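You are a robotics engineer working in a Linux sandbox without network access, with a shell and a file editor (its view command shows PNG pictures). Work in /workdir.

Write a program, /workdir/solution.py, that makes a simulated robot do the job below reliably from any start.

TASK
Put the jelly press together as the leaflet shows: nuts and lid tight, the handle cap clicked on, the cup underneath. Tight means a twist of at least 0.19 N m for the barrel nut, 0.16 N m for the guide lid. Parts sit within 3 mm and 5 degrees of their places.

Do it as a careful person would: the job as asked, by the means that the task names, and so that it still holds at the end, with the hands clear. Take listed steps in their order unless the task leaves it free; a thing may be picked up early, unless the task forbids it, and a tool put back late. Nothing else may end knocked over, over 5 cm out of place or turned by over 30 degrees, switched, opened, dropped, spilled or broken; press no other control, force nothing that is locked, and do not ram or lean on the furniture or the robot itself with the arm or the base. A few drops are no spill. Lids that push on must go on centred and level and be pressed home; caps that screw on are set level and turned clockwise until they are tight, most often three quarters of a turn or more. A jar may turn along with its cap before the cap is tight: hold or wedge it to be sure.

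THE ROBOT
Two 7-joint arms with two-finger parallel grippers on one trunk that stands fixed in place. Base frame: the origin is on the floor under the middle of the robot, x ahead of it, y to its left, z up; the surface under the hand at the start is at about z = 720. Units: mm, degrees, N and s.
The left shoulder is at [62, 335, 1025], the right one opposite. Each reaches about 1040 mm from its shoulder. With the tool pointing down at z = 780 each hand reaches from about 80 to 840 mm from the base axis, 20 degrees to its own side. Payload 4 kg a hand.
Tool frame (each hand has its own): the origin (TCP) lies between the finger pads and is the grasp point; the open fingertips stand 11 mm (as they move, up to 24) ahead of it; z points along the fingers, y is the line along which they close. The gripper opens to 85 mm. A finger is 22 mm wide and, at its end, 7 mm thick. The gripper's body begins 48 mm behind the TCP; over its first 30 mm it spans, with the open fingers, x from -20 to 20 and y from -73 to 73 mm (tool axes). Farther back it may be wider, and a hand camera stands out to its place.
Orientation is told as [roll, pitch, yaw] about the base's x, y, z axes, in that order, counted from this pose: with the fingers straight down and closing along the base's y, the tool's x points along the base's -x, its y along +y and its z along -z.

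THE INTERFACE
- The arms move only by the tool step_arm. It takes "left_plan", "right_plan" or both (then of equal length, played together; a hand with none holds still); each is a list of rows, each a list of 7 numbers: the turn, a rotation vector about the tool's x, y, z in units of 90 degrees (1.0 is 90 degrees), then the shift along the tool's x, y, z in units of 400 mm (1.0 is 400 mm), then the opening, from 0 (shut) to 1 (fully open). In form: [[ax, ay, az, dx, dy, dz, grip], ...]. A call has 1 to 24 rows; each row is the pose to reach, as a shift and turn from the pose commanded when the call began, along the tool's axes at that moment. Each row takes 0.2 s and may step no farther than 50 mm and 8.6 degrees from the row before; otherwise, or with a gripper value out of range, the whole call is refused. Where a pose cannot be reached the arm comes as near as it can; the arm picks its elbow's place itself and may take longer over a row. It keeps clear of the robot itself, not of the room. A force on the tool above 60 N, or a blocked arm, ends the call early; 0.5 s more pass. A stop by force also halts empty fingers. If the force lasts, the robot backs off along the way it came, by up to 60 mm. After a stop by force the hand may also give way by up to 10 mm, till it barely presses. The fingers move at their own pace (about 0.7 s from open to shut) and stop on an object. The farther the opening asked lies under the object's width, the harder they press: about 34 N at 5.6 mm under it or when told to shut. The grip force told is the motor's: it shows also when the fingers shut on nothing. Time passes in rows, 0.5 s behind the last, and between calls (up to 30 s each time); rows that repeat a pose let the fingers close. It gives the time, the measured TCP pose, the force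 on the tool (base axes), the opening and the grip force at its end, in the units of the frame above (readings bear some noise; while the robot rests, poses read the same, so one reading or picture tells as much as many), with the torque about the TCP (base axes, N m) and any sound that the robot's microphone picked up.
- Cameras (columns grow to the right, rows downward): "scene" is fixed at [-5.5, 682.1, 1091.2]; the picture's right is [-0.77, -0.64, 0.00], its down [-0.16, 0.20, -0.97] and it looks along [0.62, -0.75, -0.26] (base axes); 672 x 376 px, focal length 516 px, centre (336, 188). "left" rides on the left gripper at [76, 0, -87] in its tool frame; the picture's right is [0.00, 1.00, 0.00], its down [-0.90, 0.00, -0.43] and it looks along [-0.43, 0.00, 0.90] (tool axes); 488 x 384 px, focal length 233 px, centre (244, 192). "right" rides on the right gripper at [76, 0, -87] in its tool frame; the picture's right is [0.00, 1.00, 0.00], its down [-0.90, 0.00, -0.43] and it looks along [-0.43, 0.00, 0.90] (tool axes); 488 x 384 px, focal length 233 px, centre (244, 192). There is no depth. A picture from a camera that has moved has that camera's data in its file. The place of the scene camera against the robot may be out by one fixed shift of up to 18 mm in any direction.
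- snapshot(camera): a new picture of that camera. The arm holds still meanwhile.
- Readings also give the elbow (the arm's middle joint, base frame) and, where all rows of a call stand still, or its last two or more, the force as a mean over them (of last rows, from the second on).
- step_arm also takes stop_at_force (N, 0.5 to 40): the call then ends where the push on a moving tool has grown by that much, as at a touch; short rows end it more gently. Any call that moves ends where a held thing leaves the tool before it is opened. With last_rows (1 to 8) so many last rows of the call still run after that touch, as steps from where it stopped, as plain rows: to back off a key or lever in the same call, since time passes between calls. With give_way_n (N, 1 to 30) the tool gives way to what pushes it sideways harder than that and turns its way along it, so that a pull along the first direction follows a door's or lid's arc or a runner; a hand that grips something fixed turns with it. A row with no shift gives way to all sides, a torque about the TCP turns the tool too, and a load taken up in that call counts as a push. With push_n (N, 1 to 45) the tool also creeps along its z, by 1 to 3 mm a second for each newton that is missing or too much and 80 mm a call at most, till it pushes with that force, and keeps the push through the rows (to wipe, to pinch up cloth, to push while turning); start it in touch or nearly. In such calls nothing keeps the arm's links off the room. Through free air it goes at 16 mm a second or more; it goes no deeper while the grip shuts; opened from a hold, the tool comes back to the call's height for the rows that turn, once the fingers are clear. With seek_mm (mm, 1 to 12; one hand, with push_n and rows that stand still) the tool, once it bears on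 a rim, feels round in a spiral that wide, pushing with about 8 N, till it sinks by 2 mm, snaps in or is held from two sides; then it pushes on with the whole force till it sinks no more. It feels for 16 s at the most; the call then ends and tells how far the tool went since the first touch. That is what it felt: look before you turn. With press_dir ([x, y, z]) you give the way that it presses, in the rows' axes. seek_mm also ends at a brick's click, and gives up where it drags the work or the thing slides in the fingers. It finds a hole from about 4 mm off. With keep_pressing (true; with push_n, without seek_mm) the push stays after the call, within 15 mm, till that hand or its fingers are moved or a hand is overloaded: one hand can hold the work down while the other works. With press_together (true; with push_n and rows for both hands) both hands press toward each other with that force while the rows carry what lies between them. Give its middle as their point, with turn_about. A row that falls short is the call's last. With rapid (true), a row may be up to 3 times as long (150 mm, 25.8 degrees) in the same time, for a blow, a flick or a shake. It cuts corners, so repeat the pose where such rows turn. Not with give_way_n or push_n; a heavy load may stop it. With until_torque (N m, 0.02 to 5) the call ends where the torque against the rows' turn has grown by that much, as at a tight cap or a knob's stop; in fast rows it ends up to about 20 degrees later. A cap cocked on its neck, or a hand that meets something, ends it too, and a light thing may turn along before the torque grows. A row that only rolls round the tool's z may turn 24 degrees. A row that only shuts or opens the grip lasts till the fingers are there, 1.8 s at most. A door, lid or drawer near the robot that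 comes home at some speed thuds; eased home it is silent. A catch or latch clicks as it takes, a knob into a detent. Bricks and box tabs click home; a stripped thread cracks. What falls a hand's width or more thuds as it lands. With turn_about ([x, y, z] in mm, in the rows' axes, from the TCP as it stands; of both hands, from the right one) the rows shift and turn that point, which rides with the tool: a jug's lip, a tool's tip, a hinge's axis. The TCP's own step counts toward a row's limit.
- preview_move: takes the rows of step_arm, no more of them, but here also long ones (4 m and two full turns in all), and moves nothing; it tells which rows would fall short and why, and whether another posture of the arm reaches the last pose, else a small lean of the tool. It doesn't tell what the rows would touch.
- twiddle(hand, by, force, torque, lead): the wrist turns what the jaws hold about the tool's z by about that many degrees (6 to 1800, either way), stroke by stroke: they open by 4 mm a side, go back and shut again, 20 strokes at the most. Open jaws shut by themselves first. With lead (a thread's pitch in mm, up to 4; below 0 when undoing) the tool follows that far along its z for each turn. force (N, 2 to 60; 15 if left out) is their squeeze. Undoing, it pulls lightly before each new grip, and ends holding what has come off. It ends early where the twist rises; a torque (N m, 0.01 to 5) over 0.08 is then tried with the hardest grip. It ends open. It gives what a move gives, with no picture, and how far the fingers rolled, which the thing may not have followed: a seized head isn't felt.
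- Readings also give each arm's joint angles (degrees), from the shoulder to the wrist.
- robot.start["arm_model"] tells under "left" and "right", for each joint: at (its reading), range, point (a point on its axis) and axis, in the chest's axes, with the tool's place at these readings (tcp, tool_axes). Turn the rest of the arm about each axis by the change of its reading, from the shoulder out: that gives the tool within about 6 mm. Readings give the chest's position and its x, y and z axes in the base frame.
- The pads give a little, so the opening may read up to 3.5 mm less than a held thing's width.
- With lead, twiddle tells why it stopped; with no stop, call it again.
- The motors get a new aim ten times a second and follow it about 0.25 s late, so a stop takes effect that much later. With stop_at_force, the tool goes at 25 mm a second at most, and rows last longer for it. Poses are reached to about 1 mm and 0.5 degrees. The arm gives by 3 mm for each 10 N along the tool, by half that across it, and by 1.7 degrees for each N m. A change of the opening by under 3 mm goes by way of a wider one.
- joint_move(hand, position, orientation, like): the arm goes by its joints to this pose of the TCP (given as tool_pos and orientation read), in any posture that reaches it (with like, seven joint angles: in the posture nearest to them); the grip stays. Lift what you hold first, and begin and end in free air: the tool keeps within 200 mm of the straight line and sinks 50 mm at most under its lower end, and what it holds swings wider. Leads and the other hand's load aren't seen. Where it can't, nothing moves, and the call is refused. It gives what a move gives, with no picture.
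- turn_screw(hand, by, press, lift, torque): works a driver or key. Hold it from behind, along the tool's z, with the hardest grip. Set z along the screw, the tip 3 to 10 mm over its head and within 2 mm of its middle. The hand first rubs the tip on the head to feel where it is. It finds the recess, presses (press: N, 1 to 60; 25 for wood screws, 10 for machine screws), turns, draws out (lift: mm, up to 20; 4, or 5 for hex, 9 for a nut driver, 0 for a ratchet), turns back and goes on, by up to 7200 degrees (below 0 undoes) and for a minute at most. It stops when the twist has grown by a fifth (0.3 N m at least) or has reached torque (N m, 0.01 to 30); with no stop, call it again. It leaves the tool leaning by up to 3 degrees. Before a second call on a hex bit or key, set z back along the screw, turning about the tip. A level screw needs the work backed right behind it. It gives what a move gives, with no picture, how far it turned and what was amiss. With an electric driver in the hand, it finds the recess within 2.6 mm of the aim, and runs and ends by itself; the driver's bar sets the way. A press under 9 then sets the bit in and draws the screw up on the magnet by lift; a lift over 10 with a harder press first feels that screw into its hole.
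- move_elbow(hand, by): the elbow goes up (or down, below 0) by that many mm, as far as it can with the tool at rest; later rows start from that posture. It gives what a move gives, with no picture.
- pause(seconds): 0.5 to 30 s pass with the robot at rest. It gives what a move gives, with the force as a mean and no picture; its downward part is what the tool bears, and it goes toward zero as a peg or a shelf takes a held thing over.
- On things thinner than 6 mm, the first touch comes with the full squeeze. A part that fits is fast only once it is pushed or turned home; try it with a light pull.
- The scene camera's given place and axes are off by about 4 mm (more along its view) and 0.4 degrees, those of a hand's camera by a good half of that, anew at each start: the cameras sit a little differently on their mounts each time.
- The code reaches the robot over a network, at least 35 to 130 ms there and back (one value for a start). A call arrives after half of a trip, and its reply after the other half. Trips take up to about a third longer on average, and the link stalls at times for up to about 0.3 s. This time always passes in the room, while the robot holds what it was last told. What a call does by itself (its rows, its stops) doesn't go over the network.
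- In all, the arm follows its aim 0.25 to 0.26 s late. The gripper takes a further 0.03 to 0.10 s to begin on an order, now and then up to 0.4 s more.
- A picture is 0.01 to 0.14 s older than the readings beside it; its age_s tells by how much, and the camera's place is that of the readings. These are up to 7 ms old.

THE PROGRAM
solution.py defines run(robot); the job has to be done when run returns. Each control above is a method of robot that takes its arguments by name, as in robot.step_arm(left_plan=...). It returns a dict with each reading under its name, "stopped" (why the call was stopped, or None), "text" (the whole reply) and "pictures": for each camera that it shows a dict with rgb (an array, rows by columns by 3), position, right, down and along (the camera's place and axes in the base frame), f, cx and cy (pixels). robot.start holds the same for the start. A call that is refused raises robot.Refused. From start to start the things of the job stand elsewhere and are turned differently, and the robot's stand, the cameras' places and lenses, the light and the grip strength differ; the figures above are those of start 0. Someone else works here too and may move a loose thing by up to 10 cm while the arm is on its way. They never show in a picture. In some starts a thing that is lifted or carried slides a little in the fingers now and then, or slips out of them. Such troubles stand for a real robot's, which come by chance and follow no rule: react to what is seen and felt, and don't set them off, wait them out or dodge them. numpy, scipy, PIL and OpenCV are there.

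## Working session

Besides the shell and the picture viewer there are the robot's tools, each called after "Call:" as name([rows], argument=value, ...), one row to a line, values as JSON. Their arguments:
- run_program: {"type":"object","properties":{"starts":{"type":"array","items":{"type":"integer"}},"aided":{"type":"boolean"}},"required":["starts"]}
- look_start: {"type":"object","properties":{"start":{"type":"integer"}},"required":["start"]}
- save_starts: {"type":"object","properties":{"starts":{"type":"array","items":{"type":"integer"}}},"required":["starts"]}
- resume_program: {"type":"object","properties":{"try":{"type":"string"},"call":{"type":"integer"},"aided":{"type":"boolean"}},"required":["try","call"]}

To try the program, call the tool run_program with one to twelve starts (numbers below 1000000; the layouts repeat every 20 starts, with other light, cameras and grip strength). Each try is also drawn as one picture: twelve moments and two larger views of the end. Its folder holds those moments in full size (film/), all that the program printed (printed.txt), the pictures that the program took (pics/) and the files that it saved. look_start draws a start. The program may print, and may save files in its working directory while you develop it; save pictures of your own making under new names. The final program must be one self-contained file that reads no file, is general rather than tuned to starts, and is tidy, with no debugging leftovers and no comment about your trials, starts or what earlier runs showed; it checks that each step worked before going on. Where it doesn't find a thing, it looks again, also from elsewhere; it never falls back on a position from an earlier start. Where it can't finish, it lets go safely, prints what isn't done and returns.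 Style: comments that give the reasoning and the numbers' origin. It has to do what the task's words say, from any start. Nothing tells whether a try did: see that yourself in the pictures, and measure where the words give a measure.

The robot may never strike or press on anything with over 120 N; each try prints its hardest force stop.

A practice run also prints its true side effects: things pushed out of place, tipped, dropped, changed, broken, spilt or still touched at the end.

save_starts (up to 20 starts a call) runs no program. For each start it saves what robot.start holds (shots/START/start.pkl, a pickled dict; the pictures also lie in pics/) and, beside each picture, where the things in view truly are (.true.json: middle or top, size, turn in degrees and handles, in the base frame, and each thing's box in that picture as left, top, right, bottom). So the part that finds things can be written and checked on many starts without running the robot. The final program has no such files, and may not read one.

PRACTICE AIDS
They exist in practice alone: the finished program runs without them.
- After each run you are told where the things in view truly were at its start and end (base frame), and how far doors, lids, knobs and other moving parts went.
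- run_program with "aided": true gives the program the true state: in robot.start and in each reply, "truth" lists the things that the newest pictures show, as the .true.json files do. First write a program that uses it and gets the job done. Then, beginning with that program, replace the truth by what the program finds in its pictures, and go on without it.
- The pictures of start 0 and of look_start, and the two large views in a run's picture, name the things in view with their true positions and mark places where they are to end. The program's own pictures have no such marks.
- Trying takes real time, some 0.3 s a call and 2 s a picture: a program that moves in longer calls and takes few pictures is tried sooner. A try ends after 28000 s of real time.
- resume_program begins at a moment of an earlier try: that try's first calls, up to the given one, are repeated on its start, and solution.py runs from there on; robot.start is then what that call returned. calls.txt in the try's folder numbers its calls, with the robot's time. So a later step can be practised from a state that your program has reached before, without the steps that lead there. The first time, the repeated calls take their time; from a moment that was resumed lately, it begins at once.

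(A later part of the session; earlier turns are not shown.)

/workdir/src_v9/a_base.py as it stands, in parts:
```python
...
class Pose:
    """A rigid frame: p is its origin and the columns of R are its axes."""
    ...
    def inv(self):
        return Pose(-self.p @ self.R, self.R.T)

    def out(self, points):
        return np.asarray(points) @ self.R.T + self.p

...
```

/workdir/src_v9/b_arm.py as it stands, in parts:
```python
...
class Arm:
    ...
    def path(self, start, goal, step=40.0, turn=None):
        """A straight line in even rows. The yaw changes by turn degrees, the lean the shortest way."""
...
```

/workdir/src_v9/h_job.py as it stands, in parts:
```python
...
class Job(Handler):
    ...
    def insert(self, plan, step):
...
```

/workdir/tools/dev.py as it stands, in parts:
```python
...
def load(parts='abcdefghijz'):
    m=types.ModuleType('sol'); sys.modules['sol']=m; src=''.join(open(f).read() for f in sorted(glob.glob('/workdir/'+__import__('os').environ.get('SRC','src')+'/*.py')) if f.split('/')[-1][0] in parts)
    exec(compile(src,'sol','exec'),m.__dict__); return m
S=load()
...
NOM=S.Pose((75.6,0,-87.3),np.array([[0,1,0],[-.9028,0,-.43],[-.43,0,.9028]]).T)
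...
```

Call:
run_program(starts=[160,161,162,163,164,165,166,167,168,169,170,171])

```text
start 160: the program ran to its end; ended at 780 s after 487 calls; force stops 0; side effects: none; picture: runs/034_start160/film.png
truly, at the start (base frame, mm): press stand middle [500.0, 68.0, 779.0], turned -90.0 degrees; catch cup middle [318.0, -54.0, 741.0], turned -17.0 degrees; press barrel middle [525.0, 244.0, 750.0], turned -3.0 degrees; pierced basket middle [354.0, 228.0, 753.0], turned -80.0 degrees; plunger middle [614.0, 166.0, 784.0], turned 71.0 degrees; handle bar middle [345.0, 103.0, 727.0], turned -81.0 degrees; barrel nut middle [634.0, 40.0, 728.0], turned -12.0 degrees; barrel nut middle [287.0, 45.0, 728.0], turned -151.0 degrees; guide lid middle [565.0, -86.0, 736.0], turned 63.0 degrees; handle cap middle [605.0, 113.0, 728.0], turned 19.0 degrees; address label middle [618.0, 376.0, 795.0], turned -90.0 degrees; red tape gun middle [422.0, 373.0, 749.0], turned 2.0 degrees; label feeder middle [651.0, 376.0, 757.0], turned -90.0 degrees; brown carton right wall middle [447.0, 546.0, 724.0], turned to 2.0 degrees (shut 90.0, open 0.0); brown carton right top flap middle [568.0, 546.0, 724.0], turned to -0.0 degrees (shut 90.0, open 0.0); brown carton back wall middle [447.0, 576.0, 731.0], turned to 178.0 degrees (shut 90.0, open 0.0)
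truly, at the end (base frame, mm): press stand middle [500.0, 68.0, 779.0], turned -90.0 degrees; catch cup middle [464.0, 67.0, 755.0], turned -90.0 degrees; press barrel middle [490.0, 67.0, 822.0], turned -90.0 degrees; plunger middle [490.0, 68.0, 862.0], turned 75.0 degrees; handle bar middle [490.0, 67.0, 910.0], turned -90.0 degrees; barrel nut middle [490.0, 133.0, 830.0], turned -30.0 degrees; barrel nut middle [490.0, 3.0, 830.0], turned -168.0 degrees; guide lid middle [490.0, 67.0, 858.0], turned 74.0 degrees; handle cap middle [490.0, 68.0, 925.0], turned 7.0 degrees; red tape gun middle [422.0, 373.0, 749.0], turned 2.0 degrees; address label middle [618.0, 376.0, 795.0], turned -90.0 degrees; brown carton right wall middle [447.0, 546.0, 724.0], turned to 2.0 degrees (shut 90.0, open 0.0); brown carton back wall middle [447.0, 576.0, 731.0], turned to 178.0 degrees (shut 90.0, open 0.0); brown carton right bottom flap middle [326.0, 546.0, 724.0], turned to -0.0 degrees (shut 90.0, open 0.0); brown carton back bottom flap middle [322.0, 576.0, 731.0], turned to 0.0 degrees (shut 90.0, open 0.0); brown carton back top flap middle [572.0, 576.0, 731.0], turned to 0.0 degrees (shut 90.0, open 0.0)
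truly, parts that move: brown carton right wall turns from 90 (shut) to 0 (open) degrees: 2 at the start, 2 to 2 on the way, 2 at the end; brown carton right top flap turns from 90 (shut) to 0 (open) degrees: -0 at the start, -0 to -0 on the way, -0 at the end; brown carton back wall turns from 90 (shut) to 0 (open) degrees: 178 at the start, 178 to 178 on the way, 178 at the end; brown carton right bottom flap turns from 90 (shut) to 0 (open) degrees: -0 at the start, -0 to -0 on the way, -0 at the end; brown carton back bottom flap turns from 90 (shut) to 0 (open) degrees: 0 at the start, 0 to 0 on the way, 0 at the end; brown carton back top flap turns from 90 (shut) to 0 (open) degrees: 0 at the start, 0 to 0 on the way, 0 at the end
The press is put together.

start 161: the program ran to its end; ended at 851 s after 475 calls; force stops 0; side effects: none; picture: runs/034_start161/film.png
truly, at the start (base frame, mm): press stand middle [578.0, 13.0, 779.0], turned -135.0 degrees; catch cup middle [419.0, -51.0, 741.0], turned 130.0 degrees; press barrel middle [728.0, 92.0, 750.0], turned -57.0 degrees; pierced basket middle [543.0, 153.0, 753.0], turned -101.0 degrees; plunger middle [594.0, -163.0, 784.0], turned 75.0 degrees; handle bar middle [488.0, 215.0, 727.0], turned -145.0 degrees; barrel nut middle [602.0, 234.0, 728.0], turned -164.0 degrees; barrel nut middle [402.0, 87.0, 728.0], turned -84.0 degrees; guide lid middle [508.0, -150.0, 736.0], turned 42.0 degrees; handle cap middle [351.0, 44.0, 728.0], turned 104.0 degrees; red tape gun middle [739.0, 284.0, 749.0], turned -43.0 degrees; leaflet middle [775.0, -170.0, 853.0], turned -135.0 degrees; address label middle [880.0, 147.0, 795.0], turned -135.0 degrees
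truly, at the end (base frame, mm): press stand middle [578.0, 13.0, 779.0], turned -135.0 degrees; catch cup middle [553.0, 38.0, 755.0], turned -135.0 degrees; press barrel middle [571.0, 20.0, 822.0], turned -135.0 degrees; plunger middle [571.0, 20.0, 862.0], turned 100.0 degrees; handle bar middle [571.0, 20.0, 910.0], turned -135.0 degrees; barrel nut middle [617.0, 66.0, 830.0], turned 152.0 degrees; barrel nut middle [525.0, -26.0, 830.0], turned -103.0 degrees; guide lid middle [571.0, 20.0, 858.0], turned 70.0 degrees; handle cap middle [571.0, 20.0, 925.0], turned 109.0 degrees
truly, parts that move: brown carton right wall turns from 90 (shut) to 0 (open) degrees: 2 at the start, 2 to 2 on the way, 2 at the end; brown carton back top flap turns from 90 (shut) to 0 (open) degrees: 0 at the start, 0 to 0 on the way, 0 at the end; brown carton right bottom flap turns from 90 (shut) to 0 (open) degrees: -0 at the start, -0 to -0 on the way, -0 at the end; brown carton back bottom flap turns from 90 (shut) to 0 (open) degrees: 0 at the start, 0 to 0 on the way, 0 at the end
The press is put together.

start 162: the program ran to its end; ended at 1667 s after 805 calls; force stops 0; side effects: press basket on the floor; picture: runs/034_start162/film.png
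truly, at the start (base frame, mm): press stand middle [498.0, 74.0, 779.0], turned -89.0 degrees; catch cup middle [339.0, -88.0, 741.0], turned 26.0 degrees; press barrel middle [541.0, 232.0, 750.0], turned -21.0 degrees; pierced basket middle [318.0, 258.0, 753.0], turned 74.0 degrees; plunger middle [453.0, -137.0, 784.0], turned 152.0 degrees; handle bar middle [302.0, 128.0, 727.0], turned -11.0 degrees; barrel nut middle [477.0, -62.0, 728.0], turned 126.0 degrees; barrel nut middle [328.0, 59.0, 728.0], turned -113.0 degrees; guide lid middle [576.0, -78.0, 736.0], turned -104.0 degrees; handle cap middle [607.0, 113.0, 728.0], turned 149.0 degrees; address label middle [618.0, 376.0, 795.0], turned -90.0 degrees; red tape gun middle [422.0, 373.0, 749.0], turned 2.0 degrees; label feeder middle [651.0, 376.0, 757.0], turned -90.0 degrees; leaflet middle [747.0, 74.0, 853.0], turned -91.0 degrees; brown carton right wall middle [447.0, 546.0, 724.0], turned to 2.0 degrees (shut 90.0, open 0.0); brown carton right top flap middle [568.0, 546.0, 724.0], turned to -0.0 degrees (shut 90.0, open 0.0)
truly, at the end (base frame, mm): press stand middle [498.0, 74.0, 779.0], turned -89.0 degrees; catch cup middle [339.0, -88.0, 741.0], turned 26.0 degrees; press barrel middle [488.0, 74.0, 822.0], turned -89.0 degrees; plunger middle [453.0, -137.0, 784.0], turned 152.0 degrees; handle bar middle [302.0, 128.0, 727.0], turned -11.0 degrees; barrel nut middle [488.0, 9.0, 830.0], turned 104.0 degrees; barrel nut middle [487.0, 139.0, 830.0], turned -105.0 degrees; guide lid middle [576.0, -78.0, 736.0], turned -104.0 degrees; handle cap middle [607.0, 113.0, 728.0], turned 149.0 degrees; red tape gun middle [422.0, 373.0, 749.0], turned 2.0 degrees; address label middle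 [618.0, 376.0, 795.0], turned -90.0 degrees; brown carton right wall middle [447.0, 546.0, 724.0], turned to 2.0 degrees (shut 90.0, open 0.0); brown carton back wall middle [447.0, 576.0, 731.0], turned to 178.0 degrees (shut 90.0, open 0.0); brown carton right bottom flap middle [326.0, 546.0, 724.0], turned to -0.0 degrees (shut 90.0, open 0.0); brown carton back bottom flap middle [322.0, 576.0, 731.0], turned to 0.0 degrees (shut 90.0, open 0.0); brown carton right top flap middle [568.0, 546.0, 724.0], turned to -0.0 degrees (shut 90.0, open 0.0)
truly, parts that move: brown carton right wall turns from 90 (shut) to 0 (open) degrees: 2 at the start, 2 to 2 on the way, 2 at the end; brown carton right top flap turns from 90 (shut) to 0 (open) degrees: -0 at the start, -0 to -0 on the way, -0 at the end; brown carton back wall turns from 90 (shut) to 0 (open) degrees: 178 at the start, 178 to 178 on the way, 178 at the end; brown carton right bottom flap turns from 90 (shut) to 0 (open) degrees: -0 at the start, -0 to -0 on the way, -0 at the end; brown carton back bottom flap turns from 90 (shut) to 0 (open) degrees: 0 at the start, 0 to 0 on the way, 0 at the end; brown carton back top flap turns from 90 (shut) to 0 (open) degrees: 0 at the start, 0 to 0 on the way, 0 at the end
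the nut is no longer where it was
carrying the basket: stopped in row 14 (left hand): the held thing left the tool; the commanded pose is now the measured one
carrying the basket: stopped in row 4 (left hand): the held thing left the tool; the commanded pose is now the measured one
the basket has left the fingers
carrying the basket: stopped in row 2 (left hand): the held thing left the tool; the commanded pose is now the measured one
the basket cannot be found
the basket cannot be found
the basket cannot be found
Not done: basket, plunger, lid, bar, cap, cup, the last check

start 163: the program ran to its end; ended at 820 s after 450 calls; force stops 0; side effects: none; picture: runs/034_start163/film.png
truly, at the start (base frame, mm): press stand middle [568.0, 15.0, 779.0], turned 94.0 degrees; catch cup middle [411.0, -148.0, 741.0], turned 78.0 degrees; press barrel middle [547.0, 200.0, 750.0], turned -6.0 degrees; pierced basket middle [366.0, 208.0, 753.0], turned -120.0 degrees; plunger middle [531.0, -146.0, 784.0], turned -110.0 degrees; handle bar middle [372.0, 44.0, 727.0], turned -88.0 degrees; barrel nut middle [420.0, -13.0, 728.0], turned -126.0 degrees; barrel nut middle [445.0, 119.0, 728.0], turned -100.0 degrees; guide lid middle [698.0, -171.0, 736.0], turned -80.0 degrees; handle cap middle [362.0, -54.0, 728.0], turned -137.0 degrees; red tape gun middle [472.0, 323.0, 749.0], turned 2.0 degrees; address label middle [668.0, 326.0, 795.0], turned -90.0 degrees; label feeder middle [701.0, 326.0, 757.0], turned -90.0 degrees
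truly, at the end (base frame, mm): press stand middle [568.0, 15.0, 779.0], turned 94.0 degrees; catch cup middle [603.0, 18.0, 755.0], turned 94.0 degrees; press barrel middle [577.0, 16.0, 822.0], turned -86.0 degrees; plunger middle [577.0, 16.0, 862.0], turned -92.0 degrees; handle bar middle [577.0, 17.0, 910.0], turned -86.0 degrees; barrel nut middle [583.0, -49.0, 830.0], turned -137.0 degrees; barrel nut middle [573.0, 81.0, 830.0], turned -136.0 degrees; guide lid middle [577.0, 16.0, 858.0], turned -65.0 degrees; handle cap middle [577.0, 16.0, 925.0], turned -146.0 degrees; brown carton back wall middle [497.0, 526.0, 731.0], turned to 178.0 degrees (shut 90.0, open 0.0); brown carton back bottom flap middle [372.0, 526.0, 731.0], turned to 0.0 degrees (shut 90.0, open 0.0); brown carton right wall middle [497.0, 496.0, 724.0], turned to 2.0 degrees (shut 90.0, open 0.0); brown carton right bottom flap middle [376.0, 496.0, 724.0], turned to -0.0 degrees (shut 90.0, open 0.0); red tape gun middle [472.0, 323.0, 749.0], turned 2.0 degrees; address label middle [668.0, 326.0, 795.0], turned -90.0 degrees; brown carton back top flap middle [622.0, 526.0, 731.0], turned to 0.0 degrees (shut 90.0, open 0.0)
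truly, parts that move: brown carton right wall turns from 90 (shut) to 0 (open) degrees: 2 at the start, 2 to 2 on the way, 2 at the end; brown carton right top flap turns from 90 (shut) to 0 (open) degrees: -0 at the start, -0 to -0 on the way, -0 at the end; brown carton back wall turns from 90 (shut) to 0 (open) degrees: 178 at the start, 178 to 178 on the way, 178 at the end; brown carton right bottom flap turns from 90 (shut) to 0 (open) degrees: -0 at the start, -0 to -0 on the way, -0 at the end; brown carton back bottom flap turns from 90 (shut) to 0 (open) degrees: 0 at the start, 0 to 0 on the way, 0 at the end; brown carton back top flap turns from 90 (shut) to 0 (open) degrees: 0 at the start, 0 to 0 on the way, 0 at the end
The press is put together.

start 164: the program ran to its end; ended at 806 s after 476 calls; force stops 0; side effects: none; picture: runs/034_start164/film.png
truly, at the start (base frame, mm): press stand middle [450.0, 18.0, 779.0], turned -90.0 degrees; catch cup middle [282.0, -120.0, 741.0], turned 91.0 degrees; press barrel middle [489.0, 183.0, 750.0], turned 177.0 degrees; pierced basket middle [278.0, 202.0, 753.0], turned 161.0 degrees; plunger middle [449.0, -110.0, 784.0], turned -29.0 degrees; handle bar middle [289.0, 99.0, 727.0], turned -53.0 degrees; barrel nut middle [257.0, 14.0, 728.0], turned 165.0 degrees; barrel nut middle [302.0, 18.0, 728.0], turned -75.0 degrees; guide lid middle [579.0, -114.0, 736.0], turned 0.0 degrees; handle cap middle [205.0, 31.0, 728.0], turned 53.0 degrees; address label middle [568.0, 326.0, 795.0], turned -90.0 degrees; label feeder middle [601.0, 326.0, 757.0], turned -90.0 degrees; red tape gun middle [372.0, 323.0, 749.0], turned 2.0 degrees; leaflet middle [733.0, 27.0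, 853.0], turned -89.0 degrees; brown carton right top flap middle [518.0, 496.0, 724.0], turned to -0.0 degrees (shut 90.0, open 0.0); brown carton right wall middle [397.0, 496.0, 724.0], turned to 2.0 degrees (shut 90.0, open 0.0)
truly, at the end (base frame, mm): press stand middle [450.0, 18.0, 779.0], turned -90.0 degrees; catch cup middle [414.0, 18.0, 755.0], turned -90.0 degrees; press barrel middle [440.0, 17.0, 822.0], turned 90.0 degrees; pierced basket middle [440.0, 18.0, 828.0], turned 133.0 degrees; plunger middle [440.0, 17.0, 862.0], turned -6.0 degrees; handle bar middle [440.0, 18.0, 910.0], turned -90.0 degrees; barrel nut middle [440.0, -47.0, 830.0], turned 148.0 degrees; barrel nut middle [440.0, 83.0, 830.0], turned -99.0 degrees; guide lid middle [440.0, 17.0, 858.0], turned 28.0 degrees; handle cap middle [440.0, 17.0, 925.0], turned 27.0 degrees; address label middle [568.0, 326.0, 795.0], turned -90.0 degrees; brown carton back wall middle [397.0, 526.0, 731.0], turned to 178.0 degrees (shut 90.0, open 0.0); brown carton back top flap middle [522.0, 526.0, 731.0], turned to 0.0 degrees (shut 90.0, open 0.0); red tape gun middle [372.0, 323.0, 749.0], turned 2.0 degrees; brown carton back bottom flap middle [272.0, 526.0, 731.0], turned to 0.0 degrees (shut 90.0, open 0.0); brown carton right bottom flap middle [276.0, 496.0, 724.0], turned to -0.0 degrees (shut 90.0, open 0.0)
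truly, parts that move: brown carton right top flap turns from 90 (shut) to 0 (open) degrees: -0 at the start, -0 to -0 on the way, -0 at the end; brown carton right wall turns from 90 (shut) to 0 (open) degrees: 2 at the start, 2 to 2 on the way, 2 at the end; brown carton back top flap turns from 90 (shut) to 0 (open) degrees: 0 at the start, 0 to 0 on the way, 0 at the end; brown carton back wall turns from 90 (shut) to 0 (open) degrees: 178 at the start, 178 to 178 on the way, 178 at the end; brown carton back bottom flap turns from 90 (shut) to 0 (open) degrees: 0 at the start, 0 to 0 on the way, 0 at the end; brown carton right bottom flap turns from 90 (shut) to 0 (open) degrees: -0 at the start, -0 to -0 on the way, -0 at the end
The press is put together.

start 165: the program ran to its end; ended at 1042 s after 569 calls; force stops 0; side effects: none; picture: runs/034_start165/film.png
truly, at the start (base frame, mm): press stand middle [544.0, 57.0, 779.0], turned 179.0 degrees; catch cup middle [314.0, -35.0, 741.0], turned -4.0 degrees; press barrel middle [575.0, 223.0, 750.0], turned -27.0 degrees; pierced basket middle [378.0, 113.0, 753.0], turned 146.0 degrees; plunger middle [404.0, -54.0, 784.0], turned 56.0 degrees; handle bar middle [284.0, 91.0, 727.0], turned -94.0 degrees; barrel nut middle [355.0, 202.0, 728.0], turned 45.0 degrees; barrel nut middle [437.0, -120.0, 728.0], turned -57.0 degrees; guide lid middle [588.0, -83.0, 736.0], turned 35.0 degrees; handle cap middle [308.0, 229.0, 728.0], turned -38.0 degrees; red tape gun middle [422.0, 373.0, 749.0], turned 2.0 degrees; address label middle [618.0, 376.0, 795.0], turned -90.0 degrees; label feeder middle [651.0, 376.0, 757.0], turned -90.0 degrees; brown carton right wall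 middle [447.0, 546.0, 724.0], turned to 2.0 degrees (shut 90.0, open 0.0); brown carton back wall middle [447.0, 576.0, 731.0], turned to 178.0 degrees (shut 90.0, open 0.0); brown carton right bottom flap middle [326.0, 546.0, 724.0], turned to -0.0 degrees (shut 90.0, open 0.0)
truly, at the end (base frame, mm): press stand middle [539.0, 67.0, 779.0], turned 171.0 degrees; catch cup middle [545.0, 103.0, 755.0], turned 172.0 degrees; press barrel middle [542.0, 77.0, 822.0], turned -9.0 degrees; plunger middle [541.0, 77.0, 862.0], turned 81.0 degrees; handle bar middle [542.0, 77.0, 910.0], turned -9.0 degrees; barrel nut middle [477.0, 87.0, 830.0], turned 12.0 degrees; barrel nut middle [605.0, 68.0, 830.0], turned -70.0 degrees; guide lid middle [542.0, 77.0, 858.0], turned 48.0 degrees; handle cap middle [541.0, 77.0, 925.0], turned -46.0 degrees; red tape gun middle [422.0, 373.0, 749.0], turned 2.0 degrees; address label middle [618.0, 376.0, 795.0], turned -90.0 degrees; brown carton back wall middle [447.0, 576.0, 731.0], turned to 178.0 degrees (shut 90.0, open 0.0); brown carton back top flap middle [572.0, 576.0, 731.0], turned to 0.0 degrees (shut 90.0, open 0.0); label feeder middle [651.0, 376.0, 757.0], turned -90.0 degrees
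truly, parts that move: brown carton right wall turns from 90 (shut) to 0 (open) degrees: 2 at the start, 2 to 2 on the way, 2 at the end; brown carton back wall turns from 90 (shut) to 0 (open) degrees: 178 at the start, 178 to 178 on the way, 178 at the end; brown carton right bottom flap turns from 90 (shut) to 0 (open) degrees: -0 at the start, -0 to -0 on the way, -0 at the end; brown carton right top flap turns from 90 (shut) to 0 (open) degrees: -0 at the start, -0 to -0 on the way, -0 at the end; brown carton back bottom flap turns from 90 (shut) to 0 (open) degrees: 0 at the start, 0 to 0 on the way, 0 at the end; brown carton back top flap turns from 90 (shut) to 0 (open) degrees: 0 at the start, 0 to 0 on the way, 0 at the end
carrying the plunger: stopped in row 11 (left hand): the held thing left the tool; the commanded pose is now the measured one
the stand is no longer where it was
The press is put together.

start 166: the program ran to its end; ended at 834 s after 483 calls; force stops 0; side effects: none; picture: runs/034_start166/film.png
truly, at the start (base frame, mm): press stand middle [539.0, 11.0, 779.0], turned -97.0 degrees; catch cup middle [360.0, -147.0, 741.0], turned -94.0 degrees; press barrel middle [548.0, 176.0, 750.0], turned -19.0 degrees; pierced basket middle [345.0, 26.0, 753.0], turned -166.0 degrees; plunger middle [473.0, -158.0, 784.0], turned -12.0 degrees; handle bar middle [351.0, 193.0, 727.0], turned -125.0 degrees; barrel nut middle [387.0, 98.0, 728.0], turned -39.0 degrees; barrel nut middle [314.0, 94.0, 728.0], turned 88.0 degrees; guide lid middle [554.0, -142.0, 736.0], turned -65.0 degrees; handle cap middle [269.0, 167.0, 728.0], turned -164.0 degrees; address label middle [618.0, 326.0, 795.0], turned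 -90.0 degrees; red tape gun middle [421.0, 323.0, 749.0], turned 2.0 degrees; label feeder middle [651.0, 326.0, 757.0], turned -90.0 degrees; leaflet middle [761.0, 32.0, 853.0], turned -89.0 degrees; brown carton right wall middle [447.0, 496.0, 724.0], turned to 2.0 degrees (shut 90.0, open 0.0); brown carton right top flap middle [568.0, 496.0, 724.0], turned to -0.0 degrees (shut 90.0, open 0.0)
truly, at the end (base frame, mm): press stand middle [539.0, 11.0, 779.0], turned -97.0 degrees; catch cup middle [503.0, 14.0, 755.0], turned -97.0 degrees; press barrel middle [528.0, 11.0, 822.0], turned -97.0 degrees; plunger middle [529.0, 11.0, 862.0], turned 12.0 degrees; handle bar middle [528.0, 12.0, 910.0], turned -97.0 degrees; barrel nut middle [537.0, 76.0, 830.0], turned -60.0 degrees; barrel nut middle [521.0, -53.0, 830.0], turned 57.0 degrees; guide lid middle [528.0, 11.0, 858.0], turned -39.0 degrees; handle cap middle [529.0, 11.0, 925.0], turned 162.0 degrees; red tape gun middle [421.0, 323.0, 749.0], turned 2.0 degrees; address label middle [618.0, 326.0, 795.0], turned -90.0 degrees; label feeder middle [651.0, 326.0, 757.0], turned -90.0 degrees
truly, parts that move: brown carton right wall turns from 90 (shut) to 0 (open) degrees: 2 at the start, 2 to 2 on the way, 2 at the end; brown carton right top flap turns from 90 (shut) to 0 (open) degrees: -0 at the start, -0 to -0 on the way, -0 at the end; brown carton back wall turns from 90 (shut) to 0 (open) degrees: 178 at the start, 178 to 178 on the way, 178 at the end; brown carton back bottom flap turns from 90 (shut) to 0 (open) degrees: 0 at the start, 0 to 0 on the way, 0 at the end; brown carton right bottom flap turns from 90 (shut) to 0 (open) degrees: -0 at the start, -0 to -0 on the way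, -0 at the end; brown carton back top flap turns from 90 (shut) to 0 (open) degrees: 0 at the start, 0 to 0 on the way, 0 at the end
The press is put together.

start 167: the program ran to its end; ended at 1066 s after 559 calls; force stops 0; side effects: none; picture: runs/034_start167/film.png
truly, at the start (base frame, mm): press stand middle [500.0, 18.0, 779.0], turned -90.0 degrees; catch cup middle [330.0, -124.0, 741.0], turned 126.0 degrees; press barrel middle [534.0, 182.0, 750.0], turned 154.0 degrees; pierced basket middle [334.0, 170.0, 753.0], turned -30.0 degrees; plunger middle [494.0, -154.0, 784.0], turned 76.0 degrees; handle bar middle [351.0, -7.0, 727.0], turned 25.0 degrees; barrel nut middle [360.0, 79.0, 728.0], turned -25.0 degrees; barrel nut middle [419.0, 185.0, 728.0], turned 60.0 degrees; guide lid middle [576.0, -155.0, 736.0], turned 85.0 degrees; handle cap middle [420.0, -172.0, 728.0], turned -33.0 degrees; address label middle [618.0, 326.0, 795.0], turned -90.0 degrees; red tape gun middle [421.0, 323.0, 749.0], turned 2.0 degrees; leaflet middle [738.0, 31.0, 853.0], turned -93.0 degrees; label feeder middle [651.0, 326.0, 757.0], turned -90.0 degrees; brown carton right top flap middle [568.0, 496.0, 724.0], turned to -0.0 degrees (shut 90.0, open 0.0)
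truly, at the end (base frame, mm): press stand middle [500.0, 18.0, 779.0], turned -90.0 degrees; catch cup middle [464.0, 19.0, 755.0], turned -90.0 degrees; press barrel middle [491.0, 19.0, 822.0], turned 89.0 degrees; plunger middle [490.0, 18.0, 862.0], turned 142.0 degrees; handle bar middle [490.0, 19.0, 910.0], turned 90.0 degrees; barrel nut middle [490.0, -47.0, 830.0], turned -57.0 degrees; barrel nut middle [490.0, 83.0, 830.0], turned 12.0 degrees; guide lid middle [491.0, 19.0, 858.0], turned 114.0 degrees; handle cap middle [490.0, 18.0, 925.0], turned -34.0 degrees; brown carton back wall middle [447.0, 526.0, 731.0], turned to 178.0 degrees (shut 90.0, open 0.0); red tape gun middle [421.0, 323.0, 749.0], turned 2.0 degrees; address label middle [618.0, 326.0, 795.0], turned -90.0 degrees; brown carton back top flap middle [572.0, 526.0, 731.0], turned to 0.0 degrees (shut 90.0, open 0.0); brown carton left wall middle [447.0, 696.0, 728.0], turned to 2.0 degrees (shut 90.0, open 0.0); label feeder middle [651.0, 326.0, 757.0], turned -90.0 degrees; brown carton left top flap middle [568.0, 696.0, 728.0], turned to 0.0 degrees (shut 90.0, open 0.0)
truly, parts that move: brown carton right top flap turns from 90 (shut) to 0 (open) degrees: -0 at the start, -0 to -0 on the way, -0 at the end; brown carton right wall turns from 90 (shut) to 0 (open) degrees: 2 at the start, 2 to 2 on the way, 2 at the end; brown carton back wall turns from 90 (shut) to 0 (open) degrees: 178 at the start, 178 to 178 on the way, 178 at the end; brown carton back bottom flap turns from 90 (shut) to 0 (open) degrees: 0 at the start, 0 to 0 on the way, 0 at the end; brown carton right bottom flap turns from 90 (shut) to 0 (open) degrees: -0 at the start, -0 to -0 on the way,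 -0 at the end; brown carton back top flap turns from 90 (shut) to 0 (open) degrees: 0 at the start, 0 to 0 on the way, 0 at the end; brown carton left wall turns from 90 (shut) to 0 (open) degrees: 2 at the start, 2 to 2 on the way, 2 at the end; brown carton left top flap turns from 90 (shut) to 0 (open) degrees: 0 at the start, 0 to 0 on the way, 0 at the end
the plunger has left the fingers
bringing the plunger to its place: stopped in row 7 (left hand): the force on the tool changed by as much as was asked; the commanded pose now lies on the row's line, as far along as the tool got
carrying the bar: stopped in row 1 (left hand): the held thing left the tool; the commanded pose is now the measured one
The press is put together.

start 168: the program ran to its end; ended at 2617 s after 1180 calls; force stops 0; side effects: press bar on the floor; picture: runs/034_start168/film.png
truly, at the start (base frame, mm): press stand middle [450.0, 68.0, 779.0], turned -90.0 degrees; catch cup middle [296.0, -53.0, 741.0], turned 153.0 degrees; press barrel middle [514.0, 214.0, 750.0], turned 6.0 degrees; pierced basket middle [353.0, 238.0, 753.0], turned -129.0 degrees; plunger middle [384.0, -107.0, 784.0], turned -11.0 degrees; handle bar middle [218.0, -26.0, 727.0], turned -92.0 degrees; barrel nut middle [259.0, 152.0, 728.0], turned -61.0 degrees; barrel nut middle [566.0, -39.0, 728.0], turned 127.0 degrees; guide lid middle [489.0, -87.0, 736.0], turned -162.0 degrees; handle cap middle [329.0, 81.0, 728.0], turned 101.0 degrees; address label middle [568.0, 376.0, 795.0], turned -90.0 degrees; red tape gun middle [372.0, 373.0, 749.0], turned 2.0 degrees; label feeder middle [601.0, 376.0, 757.0], turned -90.0 degrees; leaflet middle [719.0, 81.0, 853.0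], turned -92.0 degrees
truly, at the end (base frame, mm): press stand middle [449.0, 68.0, 779.0], turned -90.0 degrees; catch cup middle [413.0, 68.0, 755.0], turned -91.0 degrees; press barrel middle [439.0, 68.0, 822.0], turned -90.0 degrees; plunger middle [439.0, 68.0, 862.0], turned 32.0 degrees; handle bar middle [382.0, 26.0, 9.0], turned -156.0 degrees; barrel nut middle [440.0, 133.0, 830.0], turned -97.0 degrees; barrel nut middle [439.0, 3.0, 830.0], turned 110.0 degrees; guide lid middle [439.0, 68.0, 858.0], turned -150.0 degrees; handle cap middle [439.0, 68.0, 925.0], turned 110.0 degrees; address label middle [568.0, 376.0, 795.0], turned -90.0 degrees; red tape gun middle [372.0, 373.0, 749.0], turned 2.0 degrees; brown carton back wall middle [397.0, 576.0, 731.0], turned to 178.0 degrees (shut 90.0, open 0.0); brown carton back top flap middle [522.0, 576.0, 731.0], turned to 0.0 degrees (shut 90.0, open 0.0); label feeder middle [601.0, 376.0, 757.0], turned -90.0 degrees; brown carton left top flap middle [518.0, 746.0, 728.0], turned to 0.0 degrees (shut 90.0, open 0.0)
truly, parts that move: brown carton right top flap turns from 90 (shut) to 0 (open) degrees: -0 at the start, -0 to -0 on the way, -0 at the end; brown carton right wall turns from 90 (shut) to 0 (open) degrees: 2 at the start, 2 to 2 on the way, 2 at the end; brown carton back top flap turns from 90 (shut) to 0 (open) degrees: 0 at the start, 0 to 0 on the way, 0 at the end; brown carton back wall turns from 90 (shut) to 0 (open) degrees: 178 at the start, 178 to 178 on the way, 178 at the end; brown carton left wall turns from 90 (shut) to 0 (open) degrees: 2 at the start, 2 to 2 on the way, 2 at the end; brown carton right bottom flap turns from 90 (shut) to 0 (open) degrees: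 -0 at the start, -0 to -0 on the way, -0 at the end; brown carton back bottom flap turns from 90 (shut) to 0 (open) degrees: 0 at the start, 0 to 0 on the way, 0 at the end; brown carton front top flap turns from 90 (shut) to 0 (open) degrees: 0 at the start, 0 to 0 on the way, 0 at the end
the plunger does not show in its place
carrying the plunger: stopped in row 5 (right hand): the held thing left the tool; the commanded pose is now the measured one
the bar is no longer where it was
the bar is no longer where it was
the bar is no longer where it was
the bar does not show in its place
the bar does not show in its place
the bar does not show in its place
the bar does not show in its place
the bar does not show in its place
the bar does not show in its place
Not done: the last check

start 169: the program ran to its end; ended at 1198 s after 595 calls; force stops 0; side effects: none; picture: runs/034_start169/film.png
truly, at the start (base frame, mm): press stand middle [504.0, 134.0, 779.0], turned -79.0 degrees; catch cup middle [334.0, -18.0, 741.0], turned -128.0 degrees; press barrel middle [474.0, 289.0, 750.0], turned 0.0 degrees; pierced basket middle [316.0, 317.0, 753.0], turned -85.0 degrees; plunger middle [436.0, -23.0, 784.0], turned 164.0 degrees; handle bar middle [361.0, 106.0, 727.0], turned -76.0 degrees; barrel nut middle [630.0, 102.0, 728.0], turned 0.0 degrees; barrel nut middle [320.0, 241.0, 728.0], turned 155.0 degrees; guide lid middle [573.0, -34.0, 736.0], turned -69.0 degrees; handle cap middle [361.0, 189.0, 728.0], turned 127.0 degrees; address label middle [618.0, 426.0, 795.0], turned -90.0 degrees; red tape gun middle [422.0, 423.0, 749.0], turned 2.0 degrees; label feeder middle [651.0, 426.0, 757.0], turned -90.0 degrees; leaflet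 middle [769.0, 128.0, 853.0], turned -90.0 degrees
truly, at the end (base frame, mm): press stand middle [504.0, 134.0, 779.0], turned -79.0 degrees; catch cup middle [469.0, 128.0, 755.0], turned -79.0 degrees; press barrel middle [493.0, 133.0, 822.0], turned -79.0 degrees; plunger middle [493.0, 133.0, 862.0], turned -156.0 degrees; handle bar middle [494.0, 132.0, 910.0], turned -79.0 degrees; barrel nut middle [506.0, 69.0, 830.0], turned -15.0 degrees; barrel nut middle [482.0, 196.0, 830.0], turned 144.0 degrees; guide lid middle [493.0, 133.0, 858.0], turned -64.0 degrees; handle cap middle [493.0, 133.0, 925.0], turned 128.0 degrees; red tape gun middle [422.0, 423.0, 749.0], turned 2.0 degrees; address label middle [618.0, 426.0, 795.0], turned -90.0 degrees; brown carton right wall middle [447.0, 596.0, 724.0], turned to 2.0 degrees (shut 90.0, open 0.0); brown carton back wall middle [447.0, 626.0, 731.0], turned to 178.0 degrees (shut 90.0, open 0.0); label feeder middle [651.0, 426.0, 757.0], turned -90.0 degrees; brown carton right bottom flap middle [326.0, 596.0, 724.0], turned to -0.0 degrees (shut 90.0, open 0.0); brown carton back bottom flap middle [322.0, 626.0, 731.0], turned to 0.0 degrees (shut 90.0, open 0.0)
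truly, parts that move: brown carton right wall turns from 90 (shut) to 0 (open) degrees: 2 at the start, 2 to 2 on the way, 2 at the end; brown carton back wall turns from 90 (shut) to 0 (open) degrees: 178 at the start, 178 to 178 on the way, 178 at the end; brown carton right top flap turns from 90 (shut) to 0 (open) degrees: -0 at the start, -0 to -0 on the way, -0 at the end; brown carton right bottom flap turns from 90 (shut) to 0 (open) degrees: -0 at the start, -0 to -0 on the way, -0 at the end; brown carton back bottom flap turns from 90 (shut) to 0 (open) degrees: 0 at the start, 0 to 0 on the way, 0 at the end
the cup has left the fingers
carrying the cup: stopped in row 3 (right hand): the held thing left the tool; the commanded pose is now the measured one
the cup is no longer where it was
The press is put together.

start 170: the program ran to its end; ended at 790 s after 456 calls; force stops 0; side effects: none; picture: runs/034_start170/film.png
truly, at the start (base frame, mm): press stand middle [561.0, -25.0, 779.0], turned -93.0 degrees; catch cup middle [358.0, -179.0, 741.0], turned 154.0 degrees; press barrel middle [548.0, 135.0, 750.0], turned 5.0 degrees; pierced basket middle [407.0, 88.0, 753.0], turned -110.0 degrees; plunger middle [450.0, -219.0, 784.0], turned -37.0 degrees; handle bar middle [343.0, -52.0, 727.0], turned -87.0 degrees; barrel nut middle [656.0, -197.0, 728.0], turned -21.0 degrees; barrel nut middle [562.0, -148.0, 728.0], turned -3.0 degrees; guide lid middle [554.0, -210.0, 736.0], turned 170.0 degrees; handle cap middle [398.0, 161.0, 728.0], turned 134.0 degrees; address label middle [668.0, 276.0, 795.0], turned -90.0 degrees; red tape gun middle [471.0, 273.0, 749.0], turned 2.0 degrees; label feeder middle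 [701.0, 276.0, 757.0], turned -90.0 degrees; leaflet middle [817.0, -22.0, 853.0], turned -90.0 degrees; brown carton right wall middle [497.0, 446.0, 724.0], turned to 2.0 degrees (shut 90.0, open 0.0); brown carton right top flap middle [618.0, 446.0, 724.0], turned to -0.0 degrees (shut 90.0, open 0.0)
truly, at the end (base frame, mm): press stand middle [561.0, -26.0, 779.0], turned -93.0 degrees; catch cup middle [525.0, -23.0, 755.0], turned -93.0 degrees; press barrel middle [550.0, -26.0, 822.0], turned -93.0 degrees; pierced basket middle [550.0, -25.0, 828.0], turned -124.0 degrees; plunger middle [550.0, -26.0, 862.0], turned -30.0 degrees; handle bar middle [551.0, -25.0, 910.0], turned -93.0 degrees; barrel nut middle [547.0, -90.0, 830.0], turned -44.0 degrees; barrel nut middle [554.0, 40.0, 830.0], turned 0.0 degrees; guide lid middle [550.0, -26.0, 858.0], turned -164.0 degrees; handle cap middle [550.0, -26.0, 925.0], turned 97.0 degrees; brown carton back wall middle [497.0, 476.0, 731.0], turned to 178.0 degrees (shut 90.0, open 0.0); brown carton back bottom flap middle [371.0, 476.0, 731.0], turned to 0.0 degrees (shut 90.0, open 0.0); brown carton front bottom flap middle [371.0, 616.0, 722.0], turned to 0.0 degrees (shut 90.0, open 0.0); red tape gun middle [471.0, 273.0, 749.0], turned 2.0 degrees; brown carton left wall middle [497.0, 646.0, 728.0], turned to 2.0 degrees (shut 90.0, open 0.0); brown carton back top flap middle [622.0, 476.0, 731.0], turned to 0.0 degrees (shut 90.0, open 0.0)
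truly, parts that move: brown carton right wall turns from 90 (shut) to 0 (open) degrees: 2 at the start, 2 to 2 on the way, 2 at the end; brown carton right top flap turns from 90 (shut) to 0 (open) degrees: -0 at the start, -0 to -0 on the way, -0 at the end; brown carton right bottom flap turns from 90 (shut) to 0 (open) degrees: -0 at the start, -0 to -0 on the way, -0 at the end; brown carton back top flap turns from 90 (shut) to 0 (open) degrees: 0 at the start, 0 to 0 on the way, 0 at the end; brown carton back wall turns from 90 (shut) to 0 (open) degrees: 178 at the start, 178 to 178 on the way, 178 at the end; brown carton back bottom flap turns from 90 (shut) to 0 (open) degrees: 0 at the start, 0 to 0 on the way, 0 at the end; brown carton front bottom flap turns from 90 (shut) to 0 (open) degrees: 0 at the start, 0 to 0 on the way, 0 at the end; brown carton left wall turns from 90 (shut) to 0 (open) degrees: 2 at the start, 2 to 2 on the way, 2 at the end
The press is put together.

start 171: the program ran to its end; ended at 800 s after 456 calls; force stops 0; side effects: none; picture: runs/034_start171/film.png
truly, at the start (base frame, mm): press stand middle [584.0, 99.0, 779.0], turned -90.0 degrees; catch cup middle [436.0, -40.0, 741.0], turned 33.0 degrees; press barrel middle [588.0, -42.0, 750.0], turned -6.0 degrees; pierced basket middle [454.0, 175.0, 753.0], turned 178.0 degrees; plunger middle [733.0, -14.0, 784.0], turned 27.0 degrees; handle bar middle [558.0, 267.0, 727.0], turned 9.0 degrees; barrel nut middle [397.0, 139.0, 728.0], turned -67.0 degrees; barrel nut middle [644.0, 305.0, 728.0], turned 174.0 degrees; guide lid middle [668.0, 234.0, 736.0], turned -96.0 degrees; handle cap middle [477.0, 238.0, 728.0], turned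 -141.0 degrees; red tape gun middle [521.0, 423.0, 749.0], turned 2.0 degrees; address label middle [718.0, 426.0, 795.0], turned -90.0 degrees; label feeder middle [751.0, 426.0, 757.0], turned -90.0 degrees
truly, at the end (base frame, mm): press stand middle [584.0, 99.0, 779.0], turned -90.0 degrees; catch cup middle [548.0, 99.0, 755.0], turned -90.0 degrees; press barrel middle [574.0, 99.0, 822.0], turned -91.0 degrees; plunger middle [574.0, 98.0, 862.0], turned 38.0 degrees; handle bar middle [573.0, 98.0, 910.0], turned -90.0 degrees; barrel nut middle [574.0, 34.0, 830.0], turned -105.0 degrees; barrel nut middle [574.0, 164.0, 830.0], turned 134.0 degrees; guide lid middle [574.0, 99.0, 858.0], turned -108.0 degrees; handle cap middle [574.0, 99.0, 926.0], turned -150.0 degrees; red tape gun middle [521.0, 423.0, 749.0], turned 2.0 degrees; address label middle [718.0, 426.0, 795.0], turned -90.0 degrees
truly, parts that move: brown carton right bottom flap turns from 90 (shut) to 0 (open) degrees: -0 at the start, -0 to -0 on the way, -0 at the end; brown carton right wall turns from 90 (shut) to 0 (open) degrees: 2 at the start, 2 to 2 on the way, 2 at the end; brown carton back bottom flap turns from 90 (shut) to 0 (open) degrees: 0 at the start, 0 to 0 on the way, 0 at the end; brown carton back wall turns from 90 (shut) to 0 (open) degrees: 178 at the start, 178 to 178 on the way, 178 at the end; brown carton right top flap turns from 90 (shut) to 0 (open) degrees: -0 at the start, -0 to -0 on the way, -0 at the end; brown carton back top flap turns from 90 (shut) to 0 (open) degrees: 0 at the start, 0 to 0 on the way, 0 at the end
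The press is put together.
```

```bash
cd /workdir; export OMP_NUM_THREADS=1 OPENBLAS_NUM_THREADS=1; cat > tools/piclist.py <<'E'
import sys; sys.path.insert(0,'/workdir/tools')
from dev import *
d=sys.argv[1]; lo,hi=int(sys.argv[2]),int(sys.argv[3]); out=[]
for f in sorted(glob.glob(d+'/pics/*.png'),key=lambda f:int(f.split('/')[-1].split('_')[0])):
    n=f.split('/')[-1][:-4]
    if lo<=int(n.split('_')[0])<=hi and 'scene' not in n:
        j=json.load(open(f[:-4]+'.json')); t=S.Pose(j['position'],S.Rot.from_matrix(np.array([j['right'],j['down'],j['along']]).T).as_matrix())@NOM.inv()
        out.append(f"{n[:-4] if 'left' in n else n[:-5]}{'L' if 'left' in n else 'R'}({t.p[0]:.0f},{t.p[1]:.0f},{t.p[2]:.0f})")
print(' '.join(out))
E
python3 tools/piclist.py runs/034_start168 350 1100
```

```text
354_R(195,-97,983) 357_R(289,-0,983) 360_R(384,-97,982) 363_R(290,-190,982) 371_L(389,180,1071) 374_L(569,224,1069) 382_R(390,-78,1069) 385_R(569,-125,1072) 388_R(410,67,997) 391_R(438,99,987) 394_R(468,69,982) 397_R(441,39,983) 405_L(410,63,990) 408_L(444,37,984) 411_L(469,74,984) 414_L(434,98,983) 419_L(176,117,894) 422_L(186,-18,888) 425_L(320,-9,886) 428_L(310,126,886) 433_L(573,-6,949) 436_L(624,-7,920) 439_L(599,37,950) 443_L(249,5,951) 446_L(295,-17,919) 449_L(292,34,950) 454_L(262,-200,890) 457_L(339,-252,887) 460_L(455,-201,887) 463_L(357,-106,887) 467_L(355,209,949) 470_L(407,218,919) 473_L(373,258,950) 478_L(409,-119,950) 481_L(459,-134,918) 484_L(449,-83,951) 488_L(537,187,952) 491_L(588,200,919) 495_L(550,237,951) 499_L(189,161,951) 502_L(239,147,919) 505_L(227,197,950) 513_L(527,360,968) 516_L(567,391,924) 519_L(521,412,951) 523_L(510,393,893) 526_L(608,488,886) 529_L(511,584,887) 533_L(416,487,885) 540_R(269,76,896) 543_R(270,78,751) 551_R(263,100,983) 554_R(307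,127,983) 557_R(308,74,983) 561_R(183,-25,893) 564_R(246,93,887) 567_R(364,32,887) 571_R(301,-88,884) 575_R(286,1,896) 580_R(289,3,747) 593_R(250,137,886) 596_R(247,272,884) 599_R(362,239,885) 602_R(383,139,886) 609_L(325,221,899) 613_L(324,222,748) 626_L(226,176,886) 629_L(344,117,885) 632_L(405,236,886) 635_L(284,297,886) 639_L(316,206,897) 643_L(315,205,820) 647_L(439,67,978) 657_L(438,66,968) 661_L(488,-85,846) 664_L(489,-87,753) 669_L(438,68,975) 678_L(438,67,935) 713_L(512,488,842) 716_L(507,459,950) 719_L(540,497,919) 722_L(489,508,951) 727_L(280,328,877) 730_L(399,269,871) 733_L(457,394,869) 736_L(333,449,869) 741_L(390,180,1070) 744_L(569,225,1070) 751_R(389,-80,1069) 754_R(571,-123,1072) 757_R(409,67,979) 760_R(438,97,928) 763_R(467,70,949) 766_R(438,38,920) 773_L(409,63,964) 776_L(444,39,925) 779_L(467,72,950) 782_L(433,98,920) 787_L(248,7,949) 790_L(295,-16,920) 793_L(292,34,950) 797_L(355,209,951) 800_L(405,220,919) 803_L(373,257,950) 807_L(468,-98,951) 810_L(520,-112,919) 813_L(505,-63,951) 818_L(575,110,952) 821_L(626,117,920) 824_L(593,158,948) 828_L(188,161,951) 831_L(239,146,919) 834_L(226,197,951) 841_L(266,-34,968) 844_L(360,-126,960) 847_L(455,-32,958) 850_L(360,63,958) 855_L(308,-151,950) 858_L(353,-177,919) 861_L(354,-126,951) 865_L(520,265,950) 868_L(568,285,919) 871_L(526,316,950) 875_L(512,391,844) 878_L(605,488,834) 881_L(512,583,831) 884_L(415,487,830) 888_L(511,488,841) 892_L(505,459,950) 896_L(539,497,919) 899_L(489,506,951) 903_L(554,524,843) 906_L(650,617,835) 909_L(554,714,830) 912_L(460,618,831) 917_L(550,525,852) 920_L(388,181,1069) 923_L(569,225,1071) 931_R(391,-80,1069) 934_R(571,-124,1070) 937_R(408,68,979) 940_R(438,99,930) 943_R(468,69,949) 946_R(439,39,922) 953_L(409,62,964) 956_L(443,38,924) 959_L(467,74,951) 962_L(433,98,922) 966_L(248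,6,950) 969_L(295,-17,919) 972_L(290,36,950) 980_R(369,-129,895) 983_R(502,-105,877) 986_R(523,-236,873) 989_R(391,-262,869) 995_L(356,208,966) 998_L(407,219,922) 1001_L(371,258,951) 1005_L(470,-100,949) 1008_L(519,-113,919) 1011_L(505,-63,951) 1015_L(575,110,950) 1019_L(626,117,920) 1022_L(593,160,949) 1026_L(190,161,949) 1029_L(240,147,920) 1032_L(226,197,951) 1039_L(312,-152,963) 1042_L(352,-178,922) 1045_L(352,-126,952) 1050_L(328,80,839) 1054_L(328,81,749) 1058_L(437,69,972) 1066_L(438,68,1000) 1087_R(326,-67,841) 1094_R(327,-66,772) 1098_R(274,70,801)
```

View /workdir/runs/034_start168/film.png

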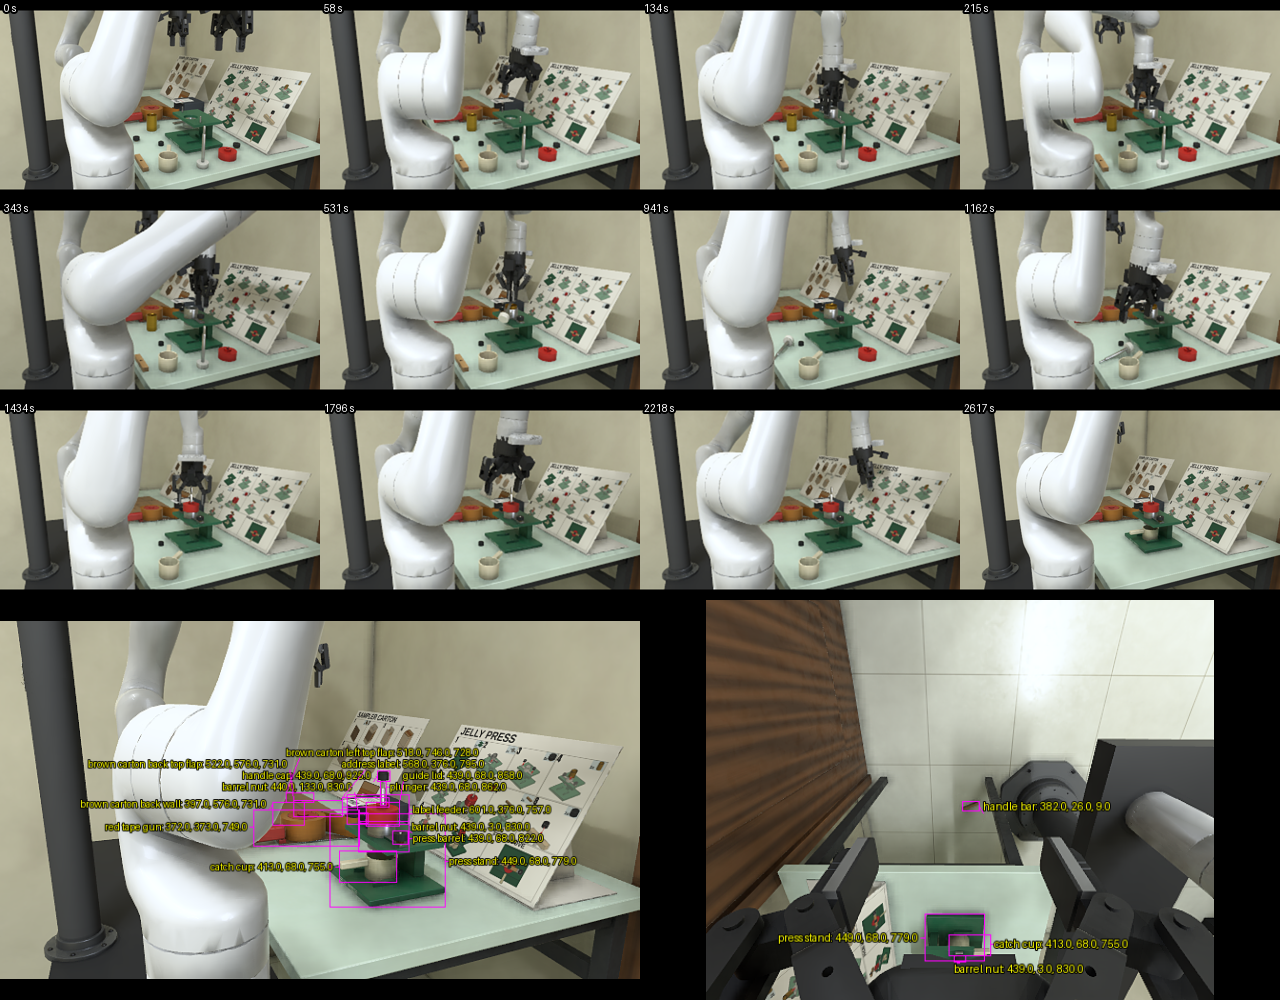

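```bash
cd /workdir && export OMP_NUM_THREADS=1 OPENBLAS_NUM_THREADS=1; python3 tools/piclist.py runs/034_start168 270 365; cat > tools/sheet.py <<'E'
import sys,glob
from PIL import Image, ImageDraw
d=sys.argv[1]; ns=[int(n) for n in sys.argv[2:]]; cols=4 if len(ns)>6 else 3; W,H=(440,346) if cols==4 else (560,440)
im=Image.new('RGB',(W*cols,H*((len(ns)+cols-1)//cols)))
for i,n in enumerate(ns):
    f=glob.glob(f'{d}/pics/{n:03d}_*.png')[0]; p=Image.open(f).convert('RGB').resize((W,H),Image.LANCZOS); ImageDraw.Draw(p).text((5,5),f.split('/')[-1],fill=(255,0,255))
    im.paste(p,((i%cols)*W,(i//cols)*H))
im.save('/workdir/view/a.png')
E
N=$(ls runs/034_start168/pics/*.png | xargs -n1 basename | cut -d_ -f1 | sort -n | awk '$1>=285 && $1<=363' | tail -12 | tr '\n' ' '); python3 tools/sheet.py runs/034_start168 $N
```

```text
291_R(352,237,893) 294_R(353,238,795) 299_R(439,69,943) 309_R(439,68,930) 313_R(382,-108,899) 321_R(383,-106,820) 325_R(440,67,977) 340_R(442,68,970) 343_R(409,75,983) 346_R(460,90,982) 349_R(448,40,982) 354_R(195,-97,983) 357_R(289,-0,983) 360_R(384,-97,982) 363_R(290,-190,982)
```

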